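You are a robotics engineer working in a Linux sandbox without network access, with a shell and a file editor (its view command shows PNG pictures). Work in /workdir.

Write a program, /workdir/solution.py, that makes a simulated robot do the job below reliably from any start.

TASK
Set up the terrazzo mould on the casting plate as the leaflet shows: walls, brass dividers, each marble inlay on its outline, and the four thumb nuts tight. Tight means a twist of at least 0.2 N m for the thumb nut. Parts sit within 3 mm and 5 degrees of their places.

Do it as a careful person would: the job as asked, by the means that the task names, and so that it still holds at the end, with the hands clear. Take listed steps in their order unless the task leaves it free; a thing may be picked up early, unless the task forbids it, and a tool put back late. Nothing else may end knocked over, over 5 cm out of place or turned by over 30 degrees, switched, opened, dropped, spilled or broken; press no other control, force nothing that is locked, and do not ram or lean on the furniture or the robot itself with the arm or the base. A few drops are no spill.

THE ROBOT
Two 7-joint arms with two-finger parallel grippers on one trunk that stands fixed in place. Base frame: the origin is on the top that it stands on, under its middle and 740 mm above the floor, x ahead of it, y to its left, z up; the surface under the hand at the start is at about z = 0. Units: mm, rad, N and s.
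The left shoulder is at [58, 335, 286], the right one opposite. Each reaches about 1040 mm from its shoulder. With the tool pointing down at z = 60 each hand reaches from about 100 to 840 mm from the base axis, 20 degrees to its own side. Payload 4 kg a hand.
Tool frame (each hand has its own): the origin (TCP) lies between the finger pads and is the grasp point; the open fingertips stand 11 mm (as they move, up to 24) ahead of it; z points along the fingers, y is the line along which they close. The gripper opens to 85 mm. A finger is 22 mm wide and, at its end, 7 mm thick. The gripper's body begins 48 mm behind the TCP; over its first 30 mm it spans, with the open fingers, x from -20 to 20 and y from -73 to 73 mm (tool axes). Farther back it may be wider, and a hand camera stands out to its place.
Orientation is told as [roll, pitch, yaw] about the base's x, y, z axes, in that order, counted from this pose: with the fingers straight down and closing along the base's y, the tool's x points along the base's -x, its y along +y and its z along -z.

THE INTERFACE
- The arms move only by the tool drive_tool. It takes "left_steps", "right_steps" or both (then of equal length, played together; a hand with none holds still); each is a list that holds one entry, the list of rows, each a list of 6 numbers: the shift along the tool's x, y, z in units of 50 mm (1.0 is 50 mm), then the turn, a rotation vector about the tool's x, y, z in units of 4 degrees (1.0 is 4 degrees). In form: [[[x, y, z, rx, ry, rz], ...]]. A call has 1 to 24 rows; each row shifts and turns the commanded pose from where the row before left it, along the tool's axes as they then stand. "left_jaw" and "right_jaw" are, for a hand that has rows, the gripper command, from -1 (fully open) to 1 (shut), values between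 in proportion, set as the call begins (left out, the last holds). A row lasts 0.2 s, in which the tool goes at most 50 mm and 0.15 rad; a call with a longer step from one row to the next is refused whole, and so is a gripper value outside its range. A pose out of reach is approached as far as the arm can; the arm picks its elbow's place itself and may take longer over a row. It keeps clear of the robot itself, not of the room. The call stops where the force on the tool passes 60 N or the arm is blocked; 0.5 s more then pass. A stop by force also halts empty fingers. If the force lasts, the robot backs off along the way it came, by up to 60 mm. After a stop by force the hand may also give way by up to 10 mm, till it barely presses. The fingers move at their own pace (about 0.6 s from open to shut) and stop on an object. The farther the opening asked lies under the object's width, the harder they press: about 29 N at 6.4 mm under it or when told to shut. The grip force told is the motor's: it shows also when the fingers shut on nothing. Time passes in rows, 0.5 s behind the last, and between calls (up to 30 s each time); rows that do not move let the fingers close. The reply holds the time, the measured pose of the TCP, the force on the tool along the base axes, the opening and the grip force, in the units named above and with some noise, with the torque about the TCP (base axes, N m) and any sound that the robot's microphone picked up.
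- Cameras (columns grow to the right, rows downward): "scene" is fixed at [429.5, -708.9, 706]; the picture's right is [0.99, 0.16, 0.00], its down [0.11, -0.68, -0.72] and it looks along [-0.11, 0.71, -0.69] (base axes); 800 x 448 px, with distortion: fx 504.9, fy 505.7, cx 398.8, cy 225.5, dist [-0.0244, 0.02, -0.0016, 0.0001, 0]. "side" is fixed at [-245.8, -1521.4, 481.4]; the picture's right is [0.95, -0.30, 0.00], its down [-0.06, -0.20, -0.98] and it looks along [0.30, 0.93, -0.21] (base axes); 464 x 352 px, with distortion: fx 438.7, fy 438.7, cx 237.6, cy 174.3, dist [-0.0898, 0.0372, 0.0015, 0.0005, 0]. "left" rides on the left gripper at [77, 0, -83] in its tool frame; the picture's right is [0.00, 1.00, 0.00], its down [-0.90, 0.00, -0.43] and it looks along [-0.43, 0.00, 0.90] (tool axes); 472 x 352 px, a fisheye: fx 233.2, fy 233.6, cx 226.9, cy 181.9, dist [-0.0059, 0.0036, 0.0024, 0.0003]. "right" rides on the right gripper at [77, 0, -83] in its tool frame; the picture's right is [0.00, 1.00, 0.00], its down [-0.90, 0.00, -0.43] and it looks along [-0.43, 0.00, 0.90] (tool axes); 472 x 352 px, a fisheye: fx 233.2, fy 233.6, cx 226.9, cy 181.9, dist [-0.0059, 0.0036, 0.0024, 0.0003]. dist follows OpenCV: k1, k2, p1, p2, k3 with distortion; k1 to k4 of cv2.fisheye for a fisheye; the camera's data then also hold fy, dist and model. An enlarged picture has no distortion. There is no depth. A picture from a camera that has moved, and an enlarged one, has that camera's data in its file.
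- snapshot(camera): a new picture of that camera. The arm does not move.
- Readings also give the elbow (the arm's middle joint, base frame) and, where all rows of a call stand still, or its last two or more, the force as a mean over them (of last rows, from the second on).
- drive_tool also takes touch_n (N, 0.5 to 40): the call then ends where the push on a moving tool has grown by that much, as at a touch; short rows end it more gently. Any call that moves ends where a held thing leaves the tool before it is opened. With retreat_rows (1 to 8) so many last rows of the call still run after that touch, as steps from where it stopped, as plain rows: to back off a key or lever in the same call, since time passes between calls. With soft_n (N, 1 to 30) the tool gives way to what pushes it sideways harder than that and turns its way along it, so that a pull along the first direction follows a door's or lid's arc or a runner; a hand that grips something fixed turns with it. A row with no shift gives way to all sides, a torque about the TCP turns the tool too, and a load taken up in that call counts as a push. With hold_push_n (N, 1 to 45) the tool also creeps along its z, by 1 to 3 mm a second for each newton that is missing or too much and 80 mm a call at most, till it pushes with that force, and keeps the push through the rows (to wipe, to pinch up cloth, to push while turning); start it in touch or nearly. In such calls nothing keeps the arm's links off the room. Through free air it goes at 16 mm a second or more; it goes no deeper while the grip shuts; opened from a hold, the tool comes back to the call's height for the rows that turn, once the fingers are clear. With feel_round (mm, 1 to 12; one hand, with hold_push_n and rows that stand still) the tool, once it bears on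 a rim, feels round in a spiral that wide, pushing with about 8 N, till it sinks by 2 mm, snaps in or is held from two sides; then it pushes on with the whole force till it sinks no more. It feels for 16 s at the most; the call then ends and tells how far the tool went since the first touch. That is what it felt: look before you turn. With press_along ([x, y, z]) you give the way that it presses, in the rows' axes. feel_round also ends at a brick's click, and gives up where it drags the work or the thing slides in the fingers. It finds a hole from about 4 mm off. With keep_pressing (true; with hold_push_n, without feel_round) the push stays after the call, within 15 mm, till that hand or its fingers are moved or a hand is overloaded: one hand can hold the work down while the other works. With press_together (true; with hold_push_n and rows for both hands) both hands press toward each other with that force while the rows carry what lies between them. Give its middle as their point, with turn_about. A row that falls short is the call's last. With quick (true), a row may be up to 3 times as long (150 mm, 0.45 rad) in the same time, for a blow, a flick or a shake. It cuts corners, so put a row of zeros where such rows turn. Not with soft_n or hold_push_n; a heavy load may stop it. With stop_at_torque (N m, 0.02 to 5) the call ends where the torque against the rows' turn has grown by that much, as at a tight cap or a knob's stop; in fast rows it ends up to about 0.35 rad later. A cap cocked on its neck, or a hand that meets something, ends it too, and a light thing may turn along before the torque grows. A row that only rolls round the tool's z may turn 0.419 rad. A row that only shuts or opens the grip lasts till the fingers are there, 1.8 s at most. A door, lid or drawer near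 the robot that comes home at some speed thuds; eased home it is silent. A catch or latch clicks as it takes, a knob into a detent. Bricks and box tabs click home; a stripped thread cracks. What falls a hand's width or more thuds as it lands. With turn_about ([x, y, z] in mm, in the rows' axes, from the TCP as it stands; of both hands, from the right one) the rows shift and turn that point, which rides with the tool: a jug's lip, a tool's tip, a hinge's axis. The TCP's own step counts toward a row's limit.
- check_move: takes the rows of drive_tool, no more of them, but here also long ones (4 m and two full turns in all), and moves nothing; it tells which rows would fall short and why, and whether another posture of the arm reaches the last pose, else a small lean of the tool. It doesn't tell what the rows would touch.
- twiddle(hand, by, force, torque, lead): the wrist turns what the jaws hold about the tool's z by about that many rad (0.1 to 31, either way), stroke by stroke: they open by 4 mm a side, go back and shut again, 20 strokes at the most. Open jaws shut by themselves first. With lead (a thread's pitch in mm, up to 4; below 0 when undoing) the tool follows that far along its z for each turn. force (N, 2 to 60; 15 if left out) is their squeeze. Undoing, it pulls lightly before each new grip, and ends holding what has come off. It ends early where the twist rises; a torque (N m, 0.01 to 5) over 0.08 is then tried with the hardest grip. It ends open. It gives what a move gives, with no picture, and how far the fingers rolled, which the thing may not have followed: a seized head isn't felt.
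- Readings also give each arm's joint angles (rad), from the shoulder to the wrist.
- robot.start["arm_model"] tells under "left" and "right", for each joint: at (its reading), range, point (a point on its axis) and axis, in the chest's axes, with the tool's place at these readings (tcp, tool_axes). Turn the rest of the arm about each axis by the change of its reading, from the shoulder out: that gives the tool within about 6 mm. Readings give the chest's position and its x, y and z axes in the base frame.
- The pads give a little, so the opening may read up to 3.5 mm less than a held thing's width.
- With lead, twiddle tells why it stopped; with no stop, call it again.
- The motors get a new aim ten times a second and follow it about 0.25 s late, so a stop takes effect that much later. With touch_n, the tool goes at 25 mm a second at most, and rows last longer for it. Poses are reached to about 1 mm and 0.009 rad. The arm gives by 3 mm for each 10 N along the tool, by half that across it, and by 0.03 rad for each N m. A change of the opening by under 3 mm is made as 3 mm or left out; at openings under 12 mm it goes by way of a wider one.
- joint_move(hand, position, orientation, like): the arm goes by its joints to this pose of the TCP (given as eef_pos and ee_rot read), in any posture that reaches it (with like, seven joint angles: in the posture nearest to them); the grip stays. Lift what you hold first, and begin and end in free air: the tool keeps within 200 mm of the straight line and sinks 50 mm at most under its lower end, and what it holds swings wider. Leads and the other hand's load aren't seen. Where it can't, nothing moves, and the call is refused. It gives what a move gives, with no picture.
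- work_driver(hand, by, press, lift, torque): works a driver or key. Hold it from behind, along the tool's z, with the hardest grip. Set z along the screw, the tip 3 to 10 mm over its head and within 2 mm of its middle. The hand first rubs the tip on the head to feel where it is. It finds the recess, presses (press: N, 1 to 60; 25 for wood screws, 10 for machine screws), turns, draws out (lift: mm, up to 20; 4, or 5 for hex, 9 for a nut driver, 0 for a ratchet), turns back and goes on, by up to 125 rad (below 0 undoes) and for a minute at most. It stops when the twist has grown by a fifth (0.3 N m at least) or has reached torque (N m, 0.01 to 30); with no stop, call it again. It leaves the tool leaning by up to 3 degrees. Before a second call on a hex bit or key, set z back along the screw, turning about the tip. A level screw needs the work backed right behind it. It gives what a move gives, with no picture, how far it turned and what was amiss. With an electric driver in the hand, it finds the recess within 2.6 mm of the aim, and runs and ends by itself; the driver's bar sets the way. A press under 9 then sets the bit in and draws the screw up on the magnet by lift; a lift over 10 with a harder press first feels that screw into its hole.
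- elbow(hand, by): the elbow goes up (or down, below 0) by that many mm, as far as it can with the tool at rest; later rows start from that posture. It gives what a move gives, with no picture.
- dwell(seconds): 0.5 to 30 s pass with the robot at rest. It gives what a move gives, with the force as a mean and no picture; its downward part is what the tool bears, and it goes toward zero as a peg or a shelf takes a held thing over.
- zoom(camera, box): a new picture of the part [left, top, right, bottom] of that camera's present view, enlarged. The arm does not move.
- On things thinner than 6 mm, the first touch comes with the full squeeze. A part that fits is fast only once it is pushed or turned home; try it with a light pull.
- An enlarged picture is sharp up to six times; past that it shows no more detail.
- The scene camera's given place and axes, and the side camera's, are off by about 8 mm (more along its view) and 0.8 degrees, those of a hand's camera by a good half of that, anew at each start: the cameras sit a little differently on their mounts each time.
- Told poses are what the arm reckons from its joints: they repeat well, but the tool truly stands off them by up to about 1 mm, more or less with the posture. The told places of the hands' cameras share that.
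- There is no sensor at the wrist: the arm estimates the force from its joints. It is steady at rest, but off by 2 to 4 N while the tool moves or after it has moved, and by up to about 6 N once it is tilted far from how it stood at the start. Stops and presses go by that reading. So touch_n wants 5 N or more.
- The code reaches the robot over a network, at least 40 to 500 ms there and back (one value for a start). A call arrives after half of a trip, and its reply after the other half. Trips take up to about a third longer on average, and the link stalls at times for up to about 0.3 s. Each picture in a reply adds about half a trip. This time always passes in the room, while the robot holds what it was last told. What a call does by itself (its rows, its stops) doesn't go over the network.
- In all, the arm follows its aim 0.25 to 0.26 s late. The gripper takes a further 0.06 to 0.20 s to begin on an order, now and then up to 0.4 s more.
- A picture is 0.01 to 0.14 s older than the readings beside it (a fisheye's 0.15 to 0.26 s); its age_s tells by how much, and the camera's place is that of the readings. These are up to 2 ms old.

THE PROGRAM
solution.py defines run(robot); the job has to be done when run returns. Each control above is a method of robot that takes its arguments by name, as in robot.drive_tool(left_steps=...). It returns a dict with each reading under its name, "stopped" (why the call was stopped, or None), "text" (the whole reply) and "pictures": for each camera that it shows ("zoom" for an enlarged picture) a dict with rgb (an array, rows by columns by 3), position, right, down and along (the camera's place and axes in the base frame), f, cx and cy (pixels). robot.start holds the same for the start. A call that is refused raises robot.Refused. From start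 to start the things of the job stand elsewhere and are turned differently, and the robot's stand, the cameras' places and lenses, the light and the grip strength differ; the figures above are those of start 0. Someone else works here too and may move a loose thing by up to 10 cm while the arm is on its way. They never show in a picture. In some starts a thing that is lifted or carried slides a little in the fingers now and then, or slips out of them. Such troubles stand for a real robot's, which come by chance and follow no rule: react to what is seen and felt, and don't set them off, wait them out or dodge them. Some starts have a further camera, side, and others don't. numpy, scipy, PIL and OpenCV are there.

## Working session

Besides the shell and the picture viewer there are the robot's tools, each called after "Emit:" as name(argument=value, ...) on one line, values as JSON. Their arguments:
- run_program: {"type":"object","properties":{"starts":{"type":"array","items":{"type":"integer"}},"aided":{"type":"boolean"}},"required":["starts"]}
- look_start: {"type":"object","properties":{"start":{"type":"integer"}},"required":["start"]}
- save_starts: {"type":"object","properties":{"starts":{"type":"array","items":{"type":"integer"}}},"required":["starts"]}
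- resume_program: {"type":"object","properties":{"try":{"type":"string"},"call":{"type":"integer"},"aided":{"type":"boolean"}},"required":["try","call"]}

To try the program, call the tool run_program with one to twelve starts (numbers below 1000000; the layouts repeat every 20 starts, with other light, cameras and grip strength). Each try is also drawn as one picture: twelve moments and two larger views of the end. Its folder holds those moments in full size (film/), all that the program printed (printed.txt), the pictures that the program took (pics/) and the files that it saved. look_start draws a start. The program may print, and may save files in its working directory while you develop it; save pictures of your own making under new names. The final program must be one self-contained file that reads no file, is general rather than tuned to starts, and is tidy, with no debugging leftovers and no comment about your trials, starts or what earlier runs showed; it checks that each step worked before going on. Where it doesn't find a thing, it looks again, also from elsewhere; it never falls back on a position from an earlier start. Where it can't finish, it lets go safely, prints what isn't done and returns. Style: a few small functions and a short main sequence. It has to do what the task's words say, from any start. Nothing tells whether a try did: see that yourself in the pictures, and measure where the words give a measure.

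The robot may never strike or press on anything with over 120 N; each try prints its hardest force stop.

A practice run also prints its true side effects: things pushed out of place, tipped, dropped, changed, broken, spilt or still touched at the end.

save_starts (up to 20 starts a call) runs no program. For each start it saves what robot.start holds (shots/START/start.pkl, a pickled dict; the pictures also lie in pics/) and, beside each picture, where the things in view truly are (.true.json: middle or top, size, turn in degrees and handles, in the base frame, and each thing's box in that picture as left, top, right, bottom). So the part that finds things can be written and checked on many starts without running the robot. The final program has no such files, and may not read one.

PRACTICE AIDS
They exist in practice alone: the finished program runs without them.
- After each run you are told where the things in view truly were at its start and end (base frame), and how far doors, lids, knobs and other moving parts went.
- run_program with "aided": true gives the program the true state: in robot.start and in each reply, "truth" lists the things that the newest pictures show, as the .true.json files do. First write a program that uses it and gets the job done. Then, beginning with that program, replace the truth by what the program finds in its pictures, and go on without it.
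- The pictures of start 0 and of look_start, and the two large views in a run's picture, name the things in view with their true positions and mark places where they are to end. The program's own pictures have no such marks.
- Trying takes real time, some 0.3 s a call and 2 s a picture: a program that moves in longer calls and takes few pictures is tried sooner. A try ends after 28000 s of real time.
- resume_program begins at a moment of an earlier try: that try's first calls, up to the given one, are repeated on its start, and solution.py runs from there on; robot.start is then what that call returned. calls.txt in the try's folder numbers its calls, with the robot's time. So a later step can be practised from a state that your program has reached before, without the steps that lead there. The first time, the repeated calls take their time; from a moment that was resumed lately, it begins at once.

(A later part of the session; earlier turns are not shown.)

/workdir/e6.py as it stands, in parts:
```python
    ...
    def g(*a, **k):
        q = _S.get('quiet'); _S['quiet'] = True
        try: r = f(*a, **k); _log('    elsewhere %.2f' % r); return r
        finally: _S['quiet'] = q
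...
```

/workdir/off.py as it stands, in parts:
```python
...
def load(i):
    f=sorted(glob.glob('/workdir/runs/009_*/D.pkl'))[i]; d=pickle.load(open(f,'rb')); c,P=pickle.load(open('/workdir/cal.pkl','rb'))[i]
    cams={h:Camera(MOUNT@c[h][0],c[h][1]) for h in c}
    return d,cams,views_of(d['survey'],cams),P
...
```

```bash
cd /workdir; cmp solution.py old/final_036.py && echo "solution.py is the clean build"; for d in runs/036_start*; do echo "$d printed=$(wc -c < $d/printed.txt) twiddles=$(grep -c twiddle $d/calls.txt) joint_moves=$(grep -c joint_move $d/calls.txt) pics=$(ls $d/pics 2>/dev/null | wc -l)"; cat $d/printed.txt; done; ls runs/036_start104 runs/036_start104/film; ls runs/036_start104/pics | tail -8; tail -25 runs/036_start104/calls.txt; python -c "
from PIL import Image
print(Image.open('runs/036_start104/film.png').size)"
```

```text
solution.py is the clean build
runs/036_start104 printed=0 twiddles=12 joint_moves=1 pics=378
runs/036_start105 printed=0 twiddles=12 joint_moves=2 pics=378
runs/036_start106 printed=0 twiddles=12 joint_moves=0 pics=422
runs/036_start107 printed=0 twiddles=12 joint_moves=1 pics=390
runs/036_start108 printed=0 twiddles=12 joint_moves=3 pics=400
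runs/036_start109 printed=0 twiddles=12 joint_moves=2 pics=504
runs/036_start110 printed=0 twiddles=12 joint_moves=3 pics=384
runs/036_start111 printed=0 twiddles=12 joint_moves=2 pics=410
runs/036_start112 printed=0 twiddles=12 joint_moves=3 pics=380
runs/036_start113 printed=0 twiddles=13 joint_moves=3 pics=374
runs/036_start114 printed=0 twiddles=12 joint_moves=3 pics=408
runs/036_start115 printed=0 twiddles=12 joint_moves=6 pics=388
runs/036_start104:
calls.txt
film
film.png
pics
printed.txt
solution.py

runs/036_start104/film:
00_0s.png
01_44s.png
02_97s.png
03_176s.png
04_278s.png
05_391s.png
06_601s.png
07_832s.png
08_1027s.png
09_1244s.png
10_1639s.png
11_1935s.png
838_zoom.json
838_zoom.png
839_zoom.json
839_zoom.png
843_zoom.json
843_zoom.png
844_zoom.json
844_zoom.png
761 1717.3 s drive_tool
762 1717.3 s zoom
763 1718.5 s drive_tool
764 1720.6 s drive_tool
765 1783.0 s twiddle
766 1854.8 s twiddle
767 1903.1 s twiddle
768 1903.9 s drive_tool
769 1906.3 s drive_tool
770 1906.4 s zoom
771 1908.5 s drive_tool
772 1909.9 s drive_tool
773 1910.0 s zoom
774 1910.1 s zoom
775 1914.5 s drive_tool
776 1915.3 s drive_tool
777 1915.4 s zoom
778 1915.5 s zoom
779 1920.9 s drive_tool
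780 1922.7 s drive_tool
781 1923.5 s drive_tool
782 1923.5 s zoom
783 1923.7 s zoom
784 1930.5 s drive_tool
785 1934.7 s drive_tool
(1280, 1000)
```

View /workdir/runs/036_start109/film.png

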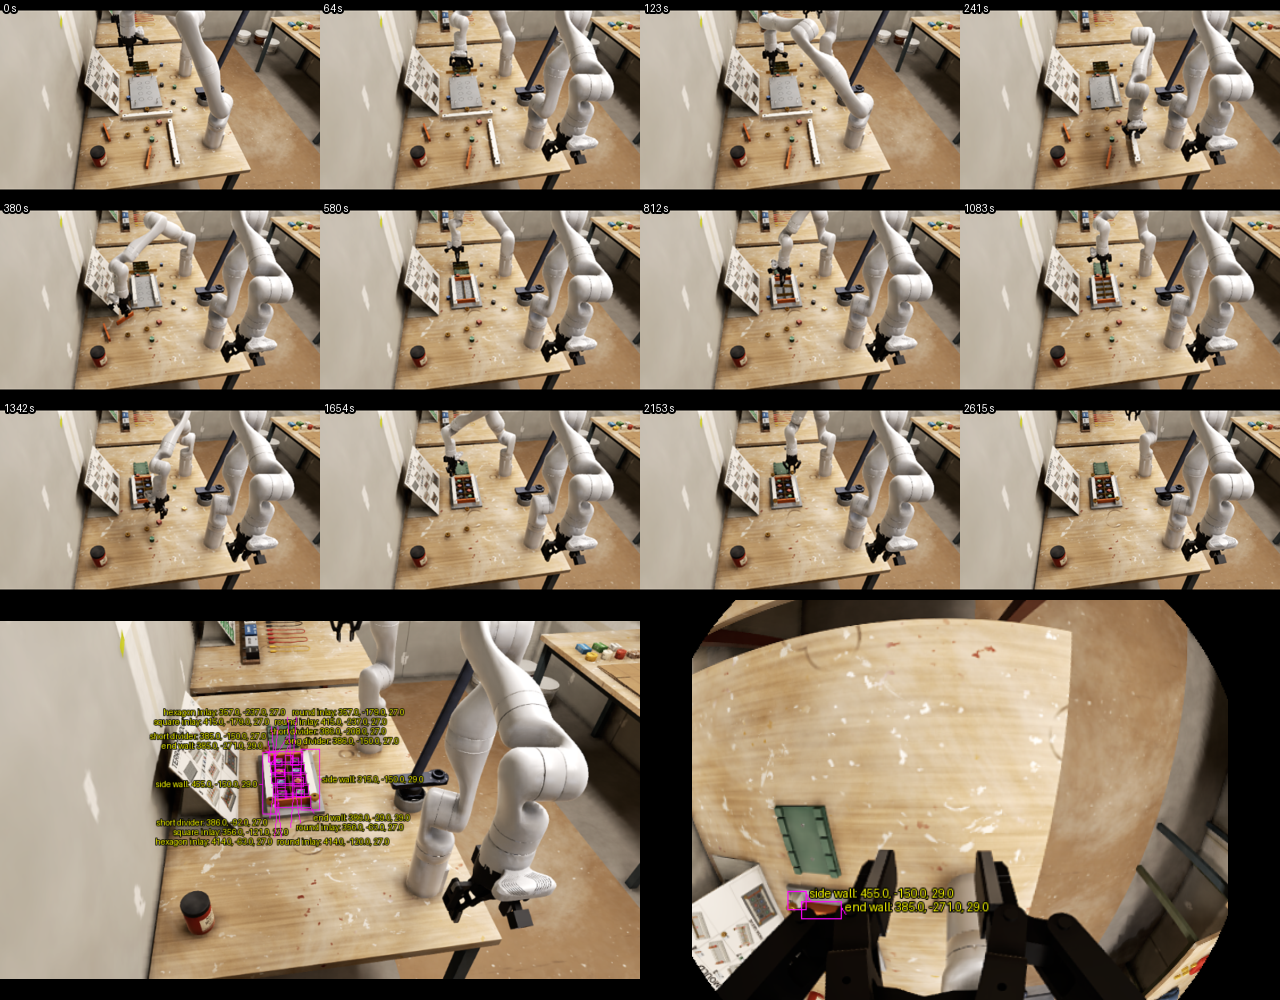

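```bash
cd /workdir; cat > t86.py <<'E'
# plan views of the finished mould from each try's last six pictures
import sys,glob,json,re,numpy as np,cv2
run=sys.argv[1]; plates=dict((int(a.split(':')[0]),tuple(map(float,a.split(':')[1].split(',')))) for a in sys.argv[3:])
tiles=[]
for s,(px,py) in plates.items():
    d='runs/%s_start%d/pics'%(run,s)
    fs=sorted(glob.glob(d+'/*_zoom.png'),key=lambda f:int(f.split('/')[-1].split('_')[0]))[-6:]
    row=[]
    for f in fs:
        im=cv2.imread(f); row.append(cv2.resize(im,(290,290)))
    t=np.hstack(row); cv2.putText(t,str(s),(4,22),0,0.8,(0,0,255),2); tiles.append(t)
cv2.imwrite(sys.argv[2],np.vstack(tiles))
E
python t86.py 036 v/f1.png 104:385,-100 105:385,0 106:385,0 107:385,-200; python t86.py 036 v/f2.png 108:385,-50 109:385,-150 110:385,-150 111:385,-200; python t86.py 036 v/f3.png 112:385,-100 113:385,-100 114:385,-200 115:285,0; cat runs/036_start104/pics/844_zoom.json | head -c 700; echo; for s in 104 105 106 107 108 109 110 111 112 113 114 115; do awk -v s=$s 'BEGIN{printf "%s:",s} {if($4=="twiddle"){printf " %.0f",$2-t; w=1} else if(w){printf " |"; w=0}; t=$2} END{print ""}' runs/036_start$s/calls.txt; done
```

```text
{"position": [313.9, -66.4, 252.7], "right": [0.4275, 0.904, 0.0012], "down": [0.8136, -0.3854, 0.4353], "along": [0.394, -0.1852, -0.9002], "f": 395.7, "cx": 24.8, "cy": 350.5, "age_s": 0.241}
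104: 61 72 53 | 62 71 58 | 62 72 51 | 62 72 48 |
105: 63 71 59 | 62 72 58 | 62 72 58 | 60 72 52 |
106: 62 71 59 | 61 72 51 | 62 72 49 | 62 72 58 |
107: 61 72 52 | 62 72 59 | 62 72 58 | 60 72 52 |
108: 62 73 51 | 62 72 52 | 63 72 49 | 61 72 60 |
109: 61 72 59 | 63 72 51 | 62 72 59 | 62 73 49 |
110: 61 72 51 | 62 72 51 | 61 72 52 | 62 72 49 |
111: 62 72 51 | 62 73 58 | 62 72 51 | 62 71 40 |
112: 62 72 52 | 62 72 59 | 62 72 51 | 62 72 49 |
113: 61 73 60 | 61 71 60 | 62 71 65 41 | 62 72 53 |
114: 63 73 51 | 62 72 53 | 62 72 51 | 62 72 49 |
115: 62 72 51 | 60 74 60 | 63 60 63 | 60 73 53 |
```

View /workdir/v/f1.png

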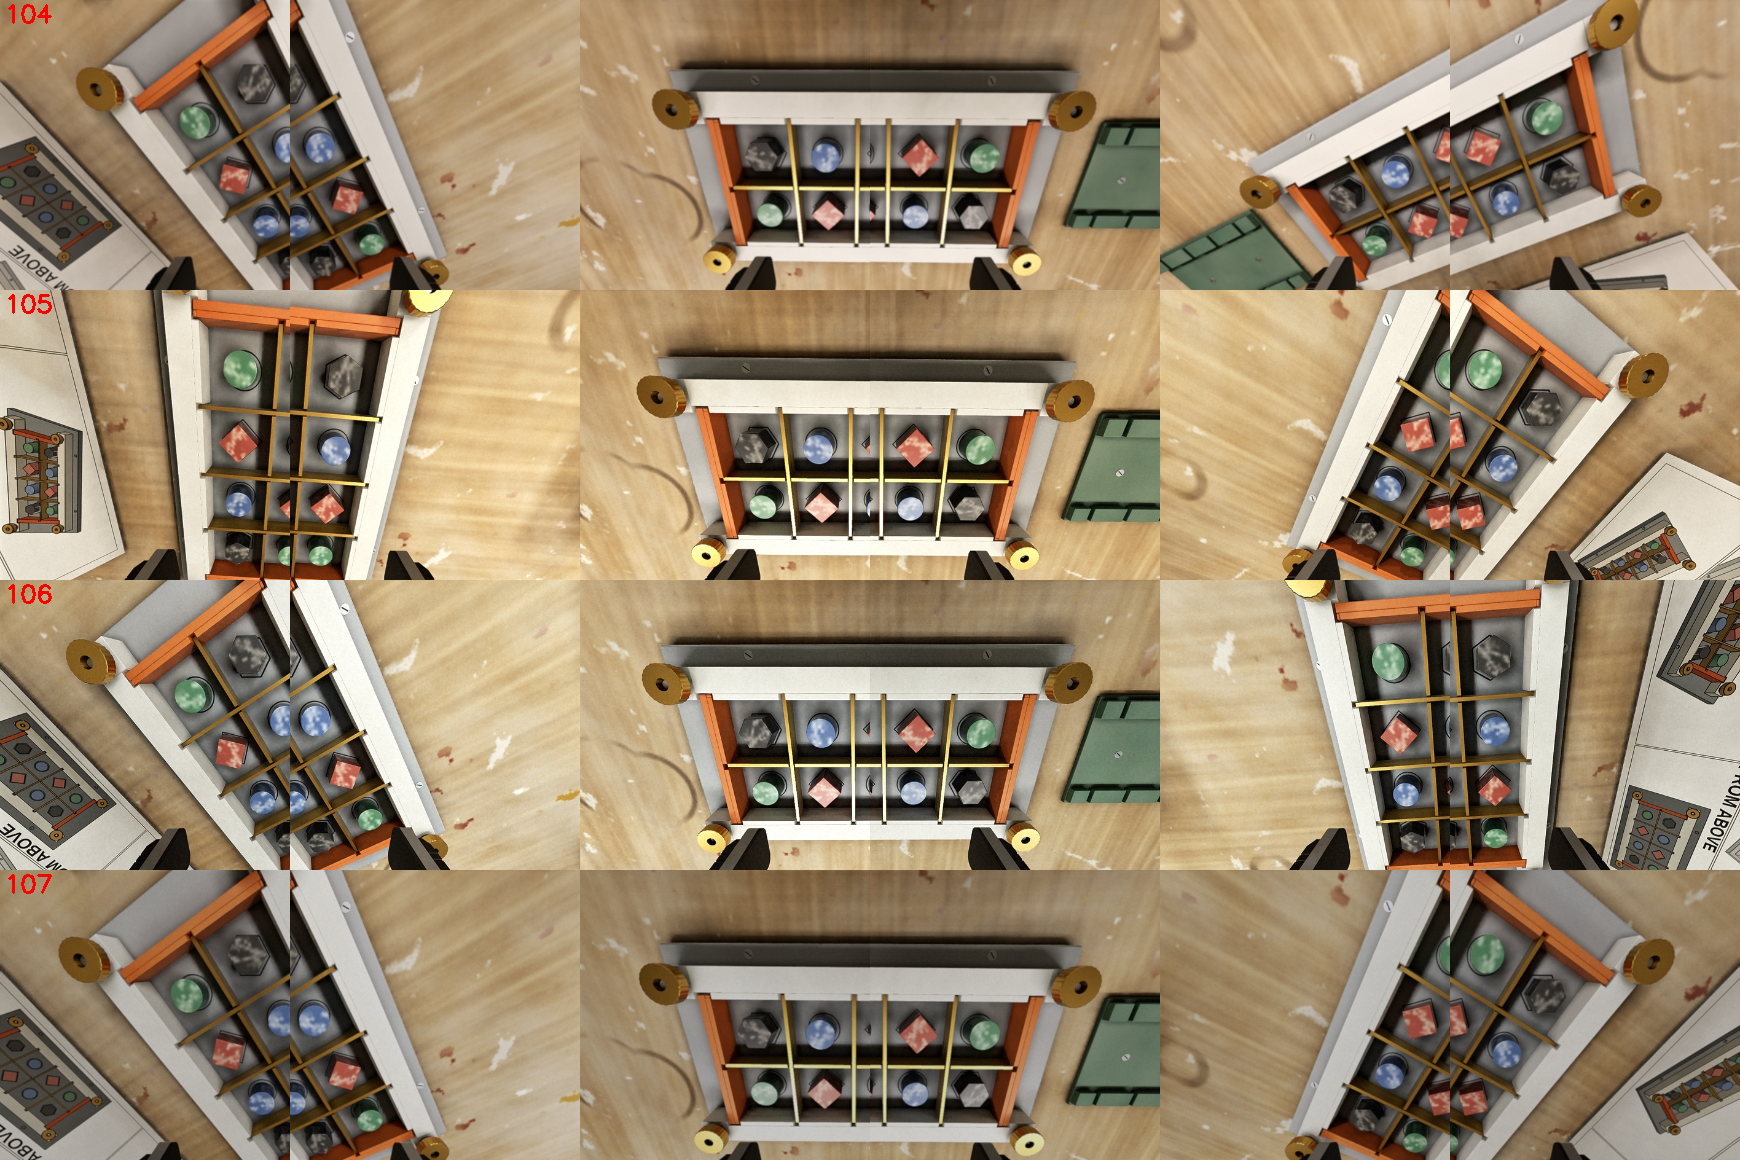

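View /workdir/v/f2.png

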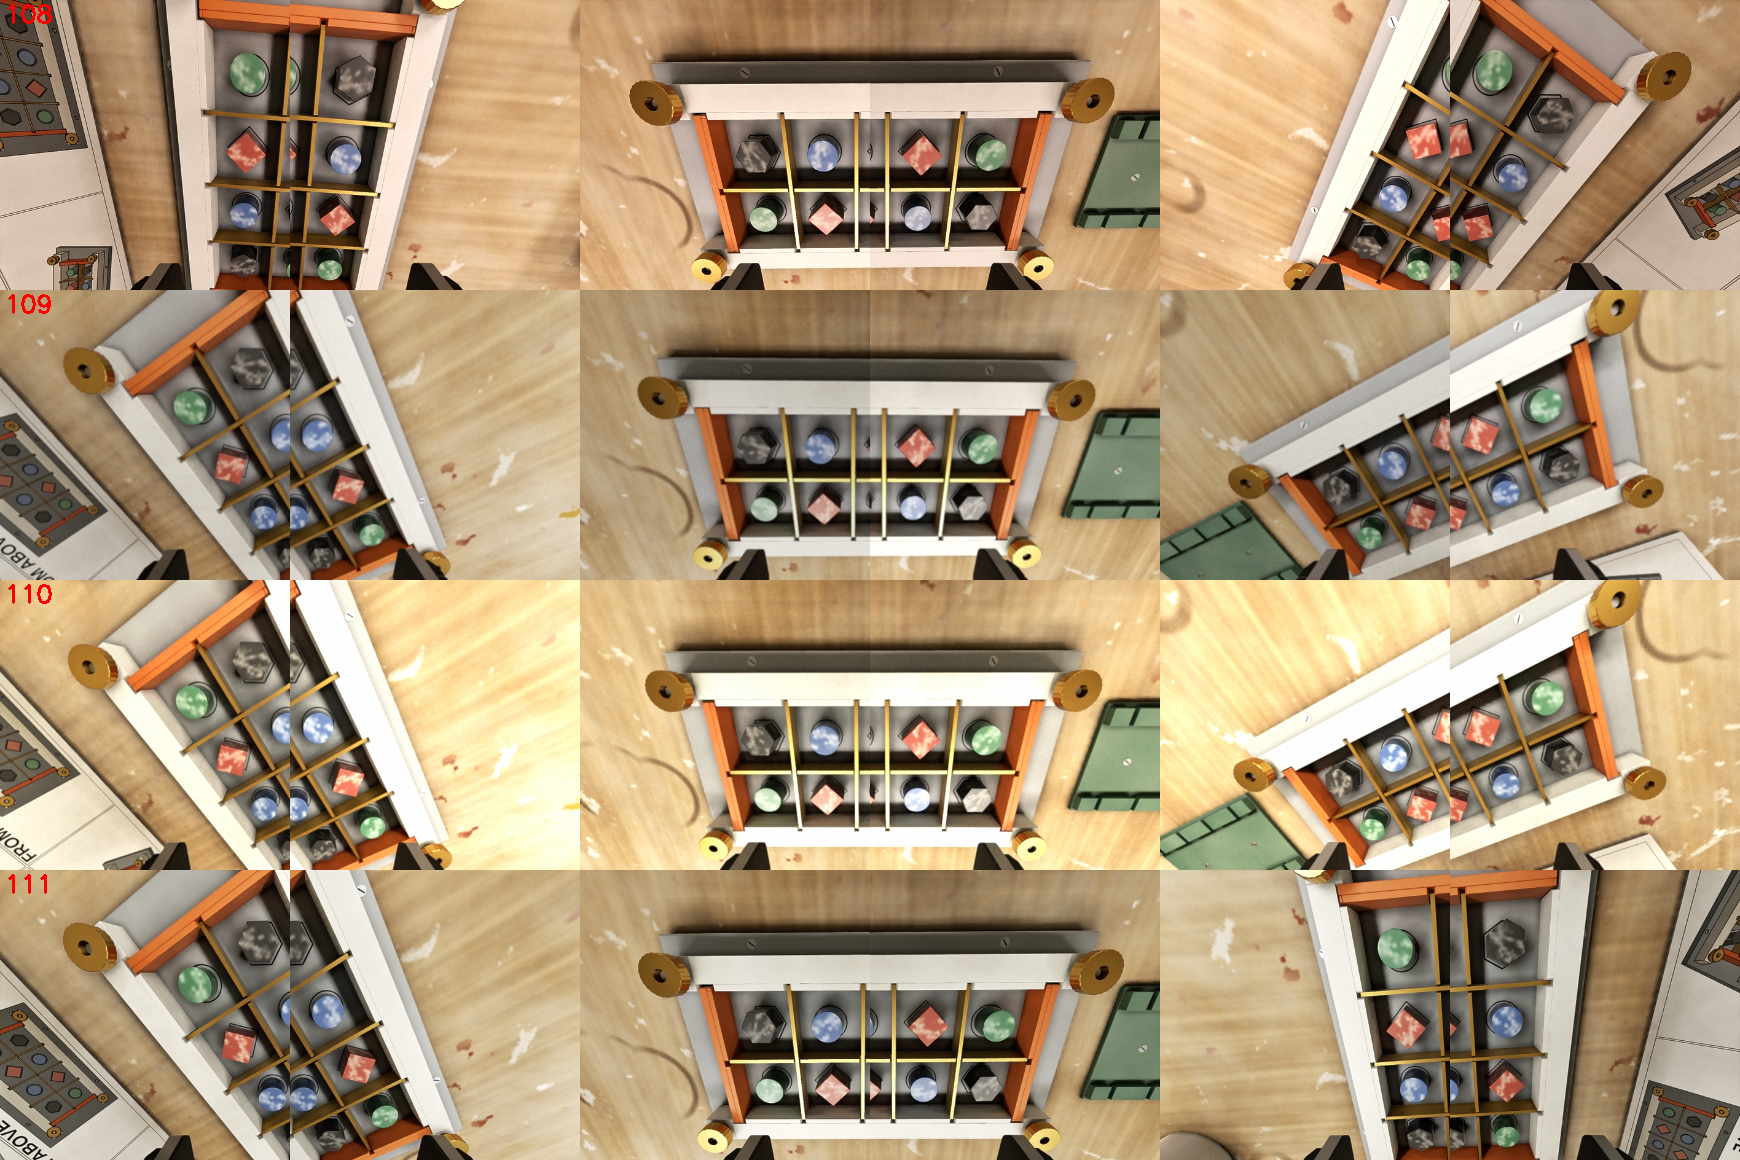

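View /workdir/v/f3.png

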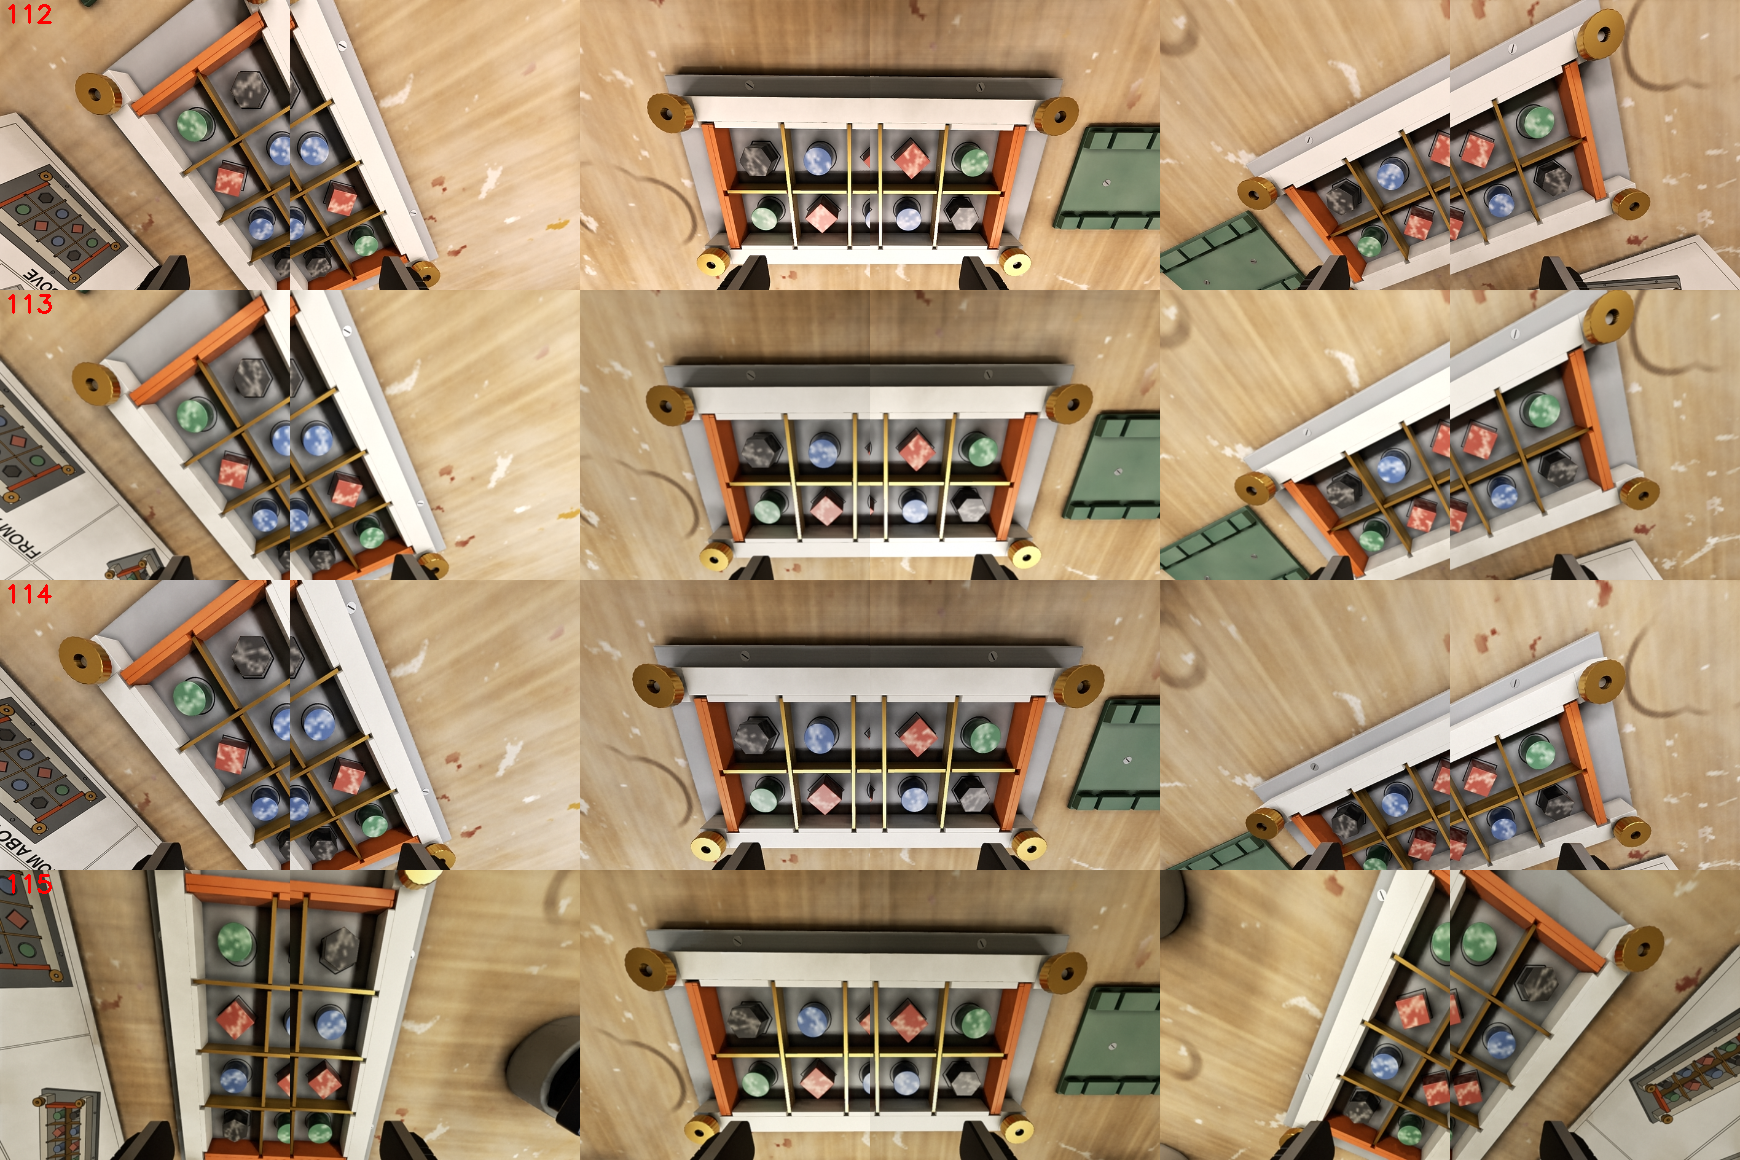

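```bash
cd /workdir; cat > t87.py <<'E'
import glob,sys,json,numpy as np
for d in sorted(glob.glob('runs/%s_start*'%sys.argv[1])):
    C=[l.split() for l in open(d+'/calls.txt') if l.split() and l.split()[0].isdigit()]
    z=[i for i,c in enumerate(C) if c[3]=='zoom']
    fs=sorted(glob.glob(d+'/pics/*_zoom.json'),key=lambda f:int(f.split('/')[-1].split('_')[0]))
    assert len(fs)==len(z),(len(fs),len(z))
    pairs=[k for k in range(len(z)-1) if z[k+1]==z[k]+1]
    groups=[]
    for k in pairs:
        if groups and k-groups[-1][-1]==2: groups[-1].append(k)
        else: groups.append([k])
    print(d[-3:],[(C[z[g[0]]][0],'t'+C[z[g[0]]][1],'%d looks'%len(g),'pic'+fs[g[0]].split('/')[-1][:-10],np.round(np.mean([json.load(open(fs[k]))['position'] for k in g[:3]],0)).astype(int).tolist()) for g in groups[1:-1]], 'first',len(groups[0]),'last',len(groups[-1]))
E
python t87.py 036
```

```text
104 [('136', 't258.5', '3 looks', 'pic162', [384, -101, 253]), ('214', 't380.8', '3 looks', 'pic247', [384, -102, 253]), ('252', 't431.6', '3 looks', 'pic287', [384, -102, 252]), ('350', 't557.9', '3 looks', 'pic390', [384, -101, 253]), ('643', 't991.9', '3 looks', 'pic694', [373, -110, 254])] first 6 last 3
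105 [('133', 't294.3', '3 looks', 'pic160', [399, 5, 253]), ('208', 't414.6', '3 looks', 'pic241', [399, 4, 254]), ('249', 't488.8', '3 looks', 'pic285', [398, -5, 252]), ('342', 't639.0', '3 looks', 'pic383', [398, -4, 253]), ('577', 't1032.6', '3 looks', 'pic628', [399, 4, 253])] first 6 last 3
106 [('121', 't241.6', '3 looks', 'pic146', [399, 3, 253]), ('219', 't385.5', '3 looks', 'pic252', [400, 4, 255]), ('263', 't458.6', '3 looks', 'pic299', [400, -5, 252]), ('364', 't593.1', '3 looks', 'pic405', [400, -5, 253]), ('392', 't626.7', '3 looks', 'pic434', [151, 66, 229]), ('446', 't723.5', '3 looks', 'pic491', [266, -129, 231]), ('705', 't1095.0', '3 looks', 'pic758', [400, -5, 253])] first 6 last 3
107 [('127', 't256.0', '3 looks', 'pic152', [386, -200, 252]), ('210', 't382.5', '3 looks', 'pic243', [399, -198, 254]), ('254', 't452.7', '3 looks', 'pic290', [386, -200, 253]), ('348', 't592.6', '3 looks', 'pic389', [387, -201, 252]), ('671', 't1137.2', '3 looks', 'pic724', [399, -198, 253])] first 6 last 3
108 [('121', 't269.3', '3 looks', 'pic148', [399, -55, 253]), ('193', 't385.6', '3 looks', 'pic226', [374, -61, 253]), ('232', 't455.8', '3 looks', 'pic268', [400, -55, 253]), ('323', 't594.8', '3 looks', 'pic364', [400, -55, 252]), ('373', 't679.6', '3 looks', 'pic417', [168, -226, 232]), ('651', 't1202.5', '3 looks', 'pic705', [375, -61, 254])] first 6 last 3
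109 [('124', 't272.6', '3 looks', 'pic150', [385, -151, 253]), ('152', 't325.3', '3 looks', 'pic181', [522, 36, 255]), ('226', 't471.1', '3 looks', 'pic262', [373, -161, 254]), ('266', 't543.0', '3 looks', 'pic304', [385, -151, 252]), ('296', 't591.2', '3 looks', 'pic336', [437, -349, 253]), ('466', 't891.6', '3 looks', 'pic513', [405, -152, 253]), ('488', 't928.0', '3 looks', 'pic536', [381, -466, 254]), ('560', 't1078.1', '3 looks', 'pic610', [386, -151, 253]), ('823', 't1524.7', '3 looks', 'pic880', [373, -161, 254]), ('887', 't1827.6', '3 looks', 'pic947', [402, 193, 232])] first 6 last 3
110 [('130', 't265.9', '3 looks', 'pic156', [374, -161, 253]), ('261', 't545.7', '3 looks', 'pic299', [374, -161, 254]), ('304', 't614.7', '3 looks', 'pic344', [385, -151, 252]), ('390', 't738.1', '3 looks', 'pic434', [384, -151, 252]), ('634', 't1125.6', '3 looks', 'pic686', [374, -161, 254])] first 6 last 3
111 [('144', 't321.9', '3 looks', 'pic175', [384, -199, 253]), ('209', 't443.7', '3 looks', 'pic246', [384, -199, 253]), ('248', 't510.0', '3 looks', 'pic287', [384, -199, 252]), ('333', 't655.5', '3 looks', 'pic377', [384, -200, 252]), ('558', 't1080.9', '3 looks', 'pic612', [280, -168, 229]), ('677', 't1322.1', '3 looks', 'pic734', [400, -196, 254])] first 6 last 3
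112 [('126', 't262.4', '3 looks', 'pic153', [374, -111, 254]), ('203', 't390.9', '3 looks', 'pic237', [373, -111, 255]), ('251', 't480.5', '3 looks', 'pic289', [385, -102, 253]), ('343', 't614.0', '3 looks', 'pic385', [385, -101, 253]), ('650', 't1101.3', '3 looks', 'pic703', [373, -111, 254])] first 6 last 3
113 [('127', 't252.9', '3 looks', 'pic153', [375, -111, 253]), ('205', 't399.4', '3 looks', 'pic239', [375, -111, 255]), ('250', 't469.9', '3 looks', 'pic287', [383, -99, 252]), ('339', 't594.3', '3 looks', 'pic381', [383, -99, 253]), ('606', 't1016.8', '3 looks', 'pic658', [374, -110, 253])] first 6 last 3
114 [('140', 't266.0', '3 looks', 'pic166', [383, -201, 252]), ('215', 't370.7', '3 looks', 'pic247', [401, -180, 254]), ('255', 't431.1', '3 looks', 'pic290', [384, -201, 253]), ('352', 't568.7', '3 looks', 'pic392', [383, -201, 252]), ('679', 't1090.7', '3 looks', 'pic731', [360, -204, 254])] first 6 last 3
115 [('148', 't333.8', '3 looks', 'pic179', [274, -10, 253]), ('226', 't502.9', '3 looks', 'pic264', [276, -11, 254]), ('279', 't614.5', '3 looks', 'pic321', [275, -11, 253]), ('411', 't910.0', '3 looks', 'pic460', [299, -4, 252]), ('667', 't1356.5', '3 looks', 'pic724', [275, -10, 254])] first 6 last 3
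```

```bash
cd /workdir; cat > t88.py <<'E'
import sys,glob,numpy as np,cv2
rows=[]
for a in sys.argv[2:]:
    s,p=map(int,a.split(':'))
    fs=sorted(glob.glob('runs/036_start%d/pics/*_zoom.png'%s),key=lambda f:int(f.split('/')[-1].split('_')[0]))
    ns=[int(f.split('/')[-1].split('_')[0]) for f in fs]; k=ns.index(p); row=[]
    for j in [k-4,k-3,k-2,k-1,k+2,k+3,k+6,k+7]:
        im=cv2.imread(fs[j]); h,w=im.shape[:2]; f=222/max(h,w); im=cv2.resize(im,(int(w*f),int(h*f)),interpolation=cv2.INTER_AREA)
        t=np.zeros((224,224,3),np.uint8); t[:im.shape[0],:im.shape[1]]=im
        cv2.putText(t,'%d/%d'%(s,ns[j]),(3,16),0,0.55,(0,0,255),2); row.append(t)
    rows.append(np.hstack(row))
cv2.imwrite(sys.argv[1],np.vstack(rows))
E
python t88.py v/g1.png 106:434 106:491 108:417 111:612; python t88.py v/g2.png 109:181 109:336 109:536 109:947 109:513; sed -n '286,470p' runs/036_start109/calls.txt | awk '{printf "%s%s ", ($4=="zoom"?"Z":($4=="drive_tool"?"d":$4)), ($4=="zoom"?$1:"")}'
```

```text
d d d d d Z291 d d d d Z296 Z297 d d Z300 Z301 d d Z304 Z305 check_move d d d Z310 check_move d d Z314 d d d Z318 d check_move d d d d d d d d d d d d d d d d d d d d d check_move d d d Z346 check_move d d Z350 d d d d Z355 d d d d Z360 d Z362 d d d d d Z368 d d check_move d d d Z375 check_move d d Z379 d d d d d d d d d Z389 d d d Z393 d Z395 d d d Z399 d d d Z403 d Z405 d d d Z409 d d d Z413 d Z415 d d d d Z420 d d d Z424 d Z426 d d d Z430 d d d Z434 d Z436 d d d d d Z442 d d d Z446 d Z448 d d d d d d Z455 d d d d d d d d d d Z466 Z467 d d Z470 
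```

View /workdir/v/g1.png

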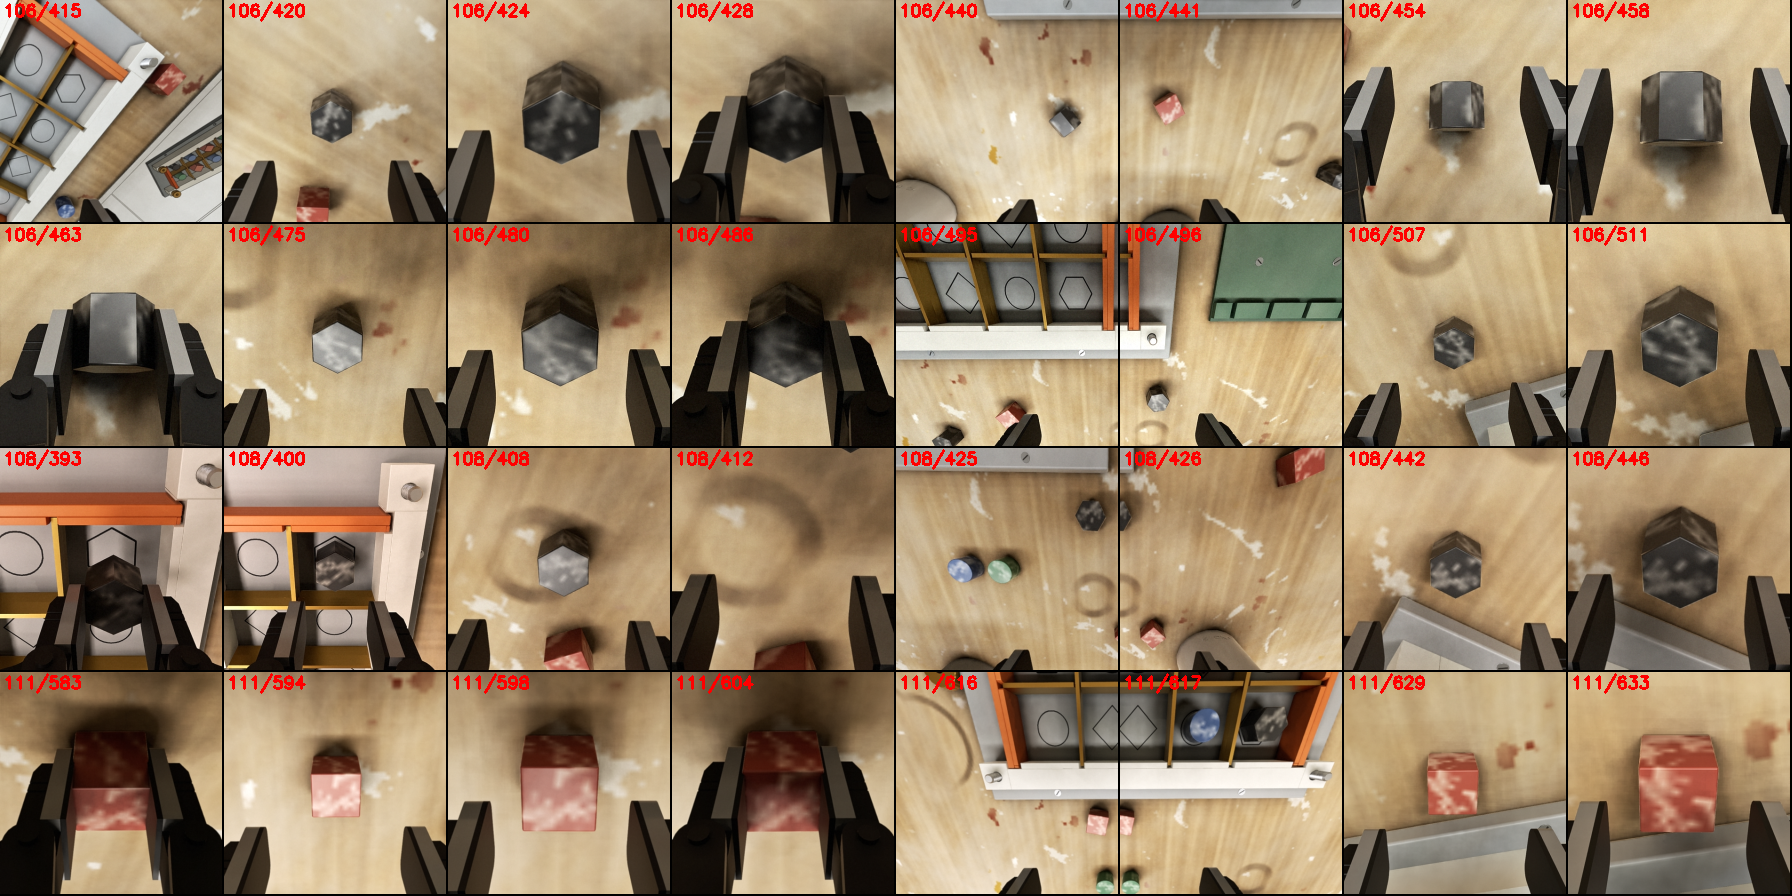

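View /workdir/v/g2.png

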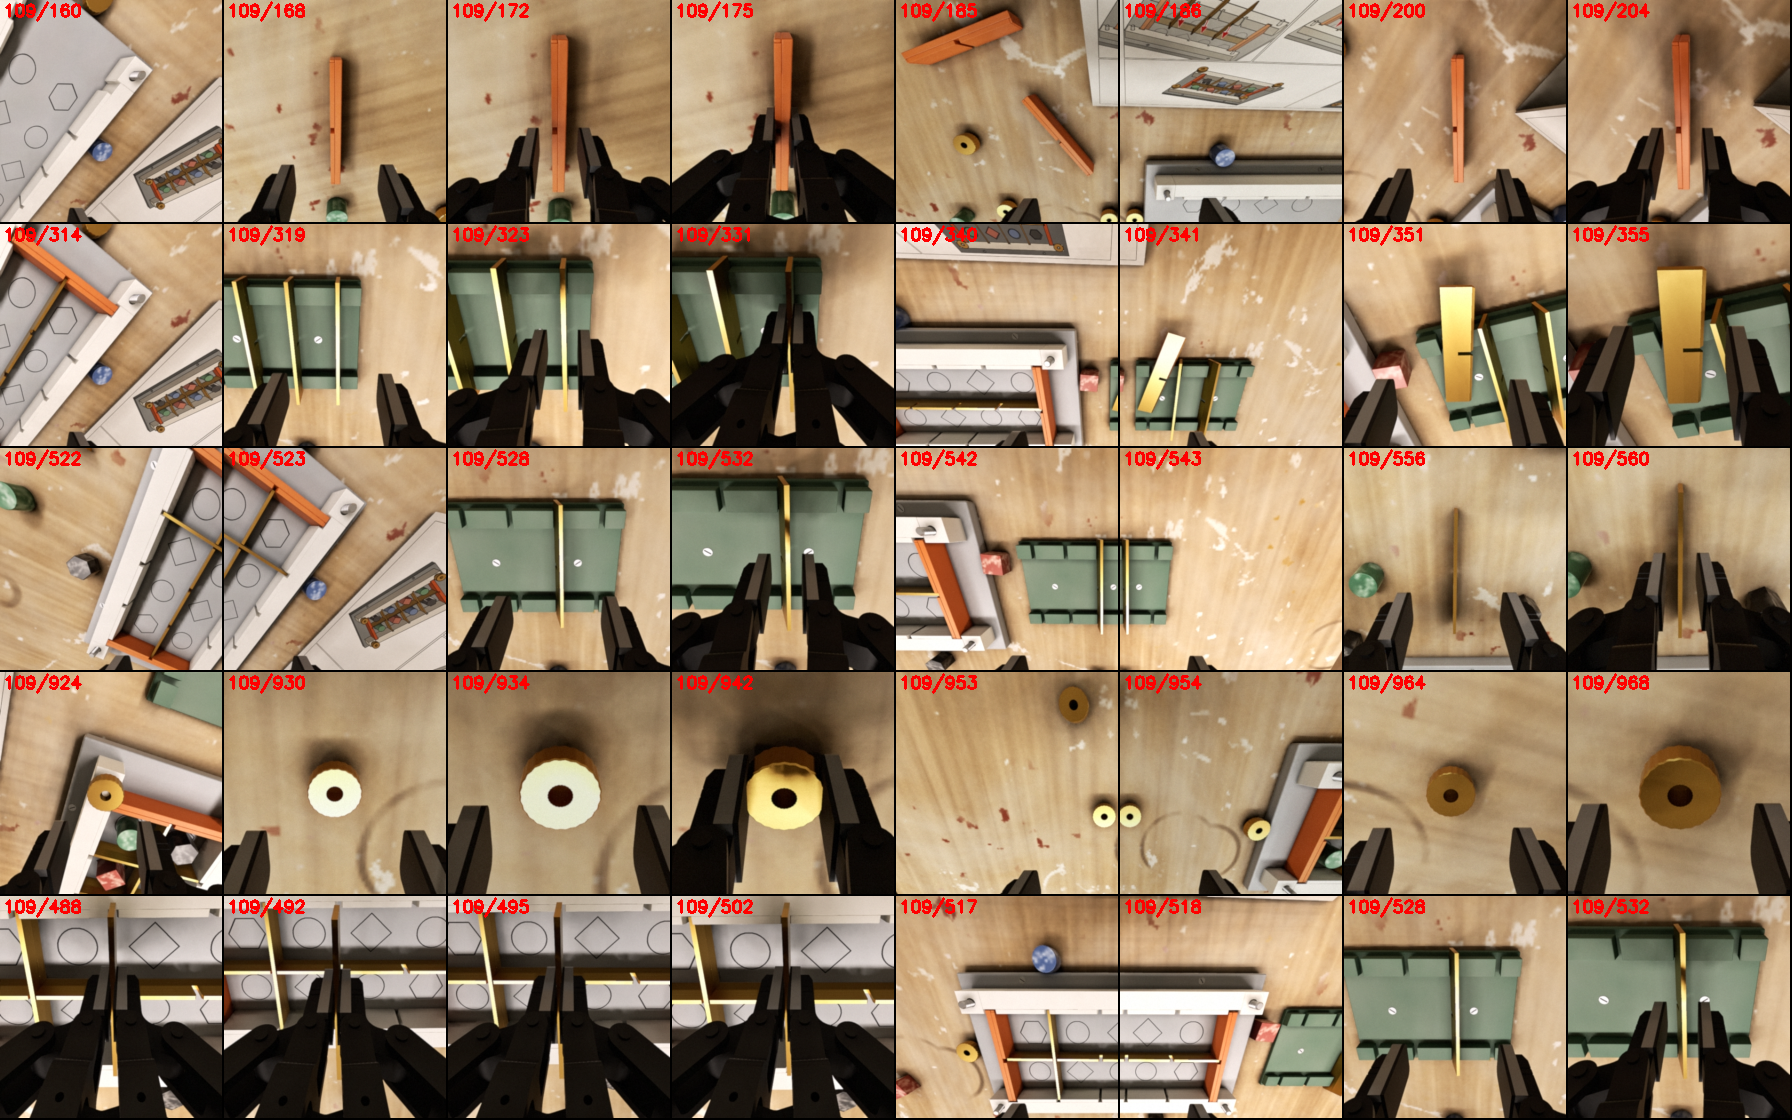

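```bash
cd /workdir; cat > t89.py <<'E'
import sys,glob,json,numpy as np,cv2
s=int(sys.argv[1]);a,b=int(sys.argv[2]),int(sys.argv[3]);S=int(sys.argv[4]);N=1780//S
fs=sorted(glob.glob('runs/036_start%d/pics/*_zoom.png'%s),key=lambda f:int(f.split('/')[-1].split('_')[0]))
T=[]
for f in fs:
    n=int(f.split('/')[-1].split('_')[0])
    if a<=n<=b:
        im=cv2.imread(f); h,w=im.shape[:2]; k=(S-2)/max(h,w); im=cv2.resize(im,(int(w*k),int(h*k)),interpolation=cv2.INTER_AREA)
        t=np.zeros((S,S,3),np.uint8); t[:im.shape[0],:im.shape[1]]=im; cv2.putText(t,str(n),(3,16),0,0.55,(0,0,255),2); T.append(t)
        j=json.load(open(f[:-3]+'json')); print(n,j['position'],j['right'],j['along'])
T+=[T[0]*0]*(-len(T)%N)
cv2.imwrite('v/g3.png',np.vstack([np.hstack(T[i:i+N]) for i in range(0,len(T),N)]))
E
python t89.py 109 415 502 356
```

```text
419 [476.9, -417.6, 205.3] [0.0036, -1.0, 0.0008] [-0.4335, -0.0023, -0.9012]
423 [478.4, -416.9, 151.5] [0.0025, -1.0, -0.0021] [-0.4275, 0.0009, -0.904]
434 [475.8, -420.4, 119.2] [0.0003, -1.0, 0.0026] [-0.4331, -0.0025, -0.9014]
438 [483.7, -151.3, 177.3] [-0.006, -1.0, 0.006] [-0.4339, -0.0027, -0.9009]
440 [470.5, -153.9, 180.8] [-0.0116, -0.9999, -0.0042] [-0.3283, 0.0078, -0.9445]
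444 [470.6, -153.3, 158.9] [-0.0117, -0.9999, -0.004] [-0.3264, 0.0076, -0.9451]
448 [470.7, -152.3, 197.2] [-0.009, -1.0, 0.0015] [-0.3327, 0.0016, -0.9431]
450 [469.4, -153.9, 181.6] [-0.0094, -0.9999, -0.0043] [-0.3243, 0.0071, -0.946]
454 [469.4, -153.3, 158.6] [-0.0096, -0.9999, -0.004] [-0.323, 0.007, -0.9463]
458 [469.6, -152.8, 197.9] [-0.0072, -1.0, -0.0003] [-0.3236, 0.0027, -0.9462]
460 [470.7, -155.0, 180.4] [-0.0137, -0.9999, -0.004] [-0.3294, 0.0083, -0.9442]
466 [471.0, -153.7, 158.9] [-0.0062, -1.0, -0.0038] [-0.3269, 0.0057, -0.9451]
470 [469.9, -153.9, 197.7] [-0.015, -0.9999, -0.0039] [-0.3272, 0.0087, -0.9449]
472 [470.7, -152.4, 180.8] [-0.0064, -1.0, 0.0045] [-0.3284, -0.0021, -0.9446]
476 [469.8, -154.3, 158.8] [-0.0072, -1.0, -0.006] [-0.323, 0.008, -0.9463]
480 [469.1, -154.0, 198.2] [-0.0076, -1.0, -0.0056] [-0.3231, 0.0077, -0.9463]
482 [469.5, -154.0, 180.8] [-0.0143, -0.9999, 0.0019] [-0.3273, 0.0029, -0.9449]
488 [469.1, -153.6, 158.4] [-0.014, -0.9999, -0.006] [-0.3252, 0.0103, -0.9456]
492 [470.7, -153.4, 197.6] [-0.011, -0.9999, 0.0014] [-0.3325, 0.0023, -0.9431]
495 [470.5, -153.8, 181.9] [-0.0109, -0.9999, -0.0061] [-0.3229, 0.0093, -0.9463]
502 [472.7, -153.8, 158.8] [-0.0105, -0.9999, 0.0003] [-0.3242, 0.0032, -0.9459]
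```

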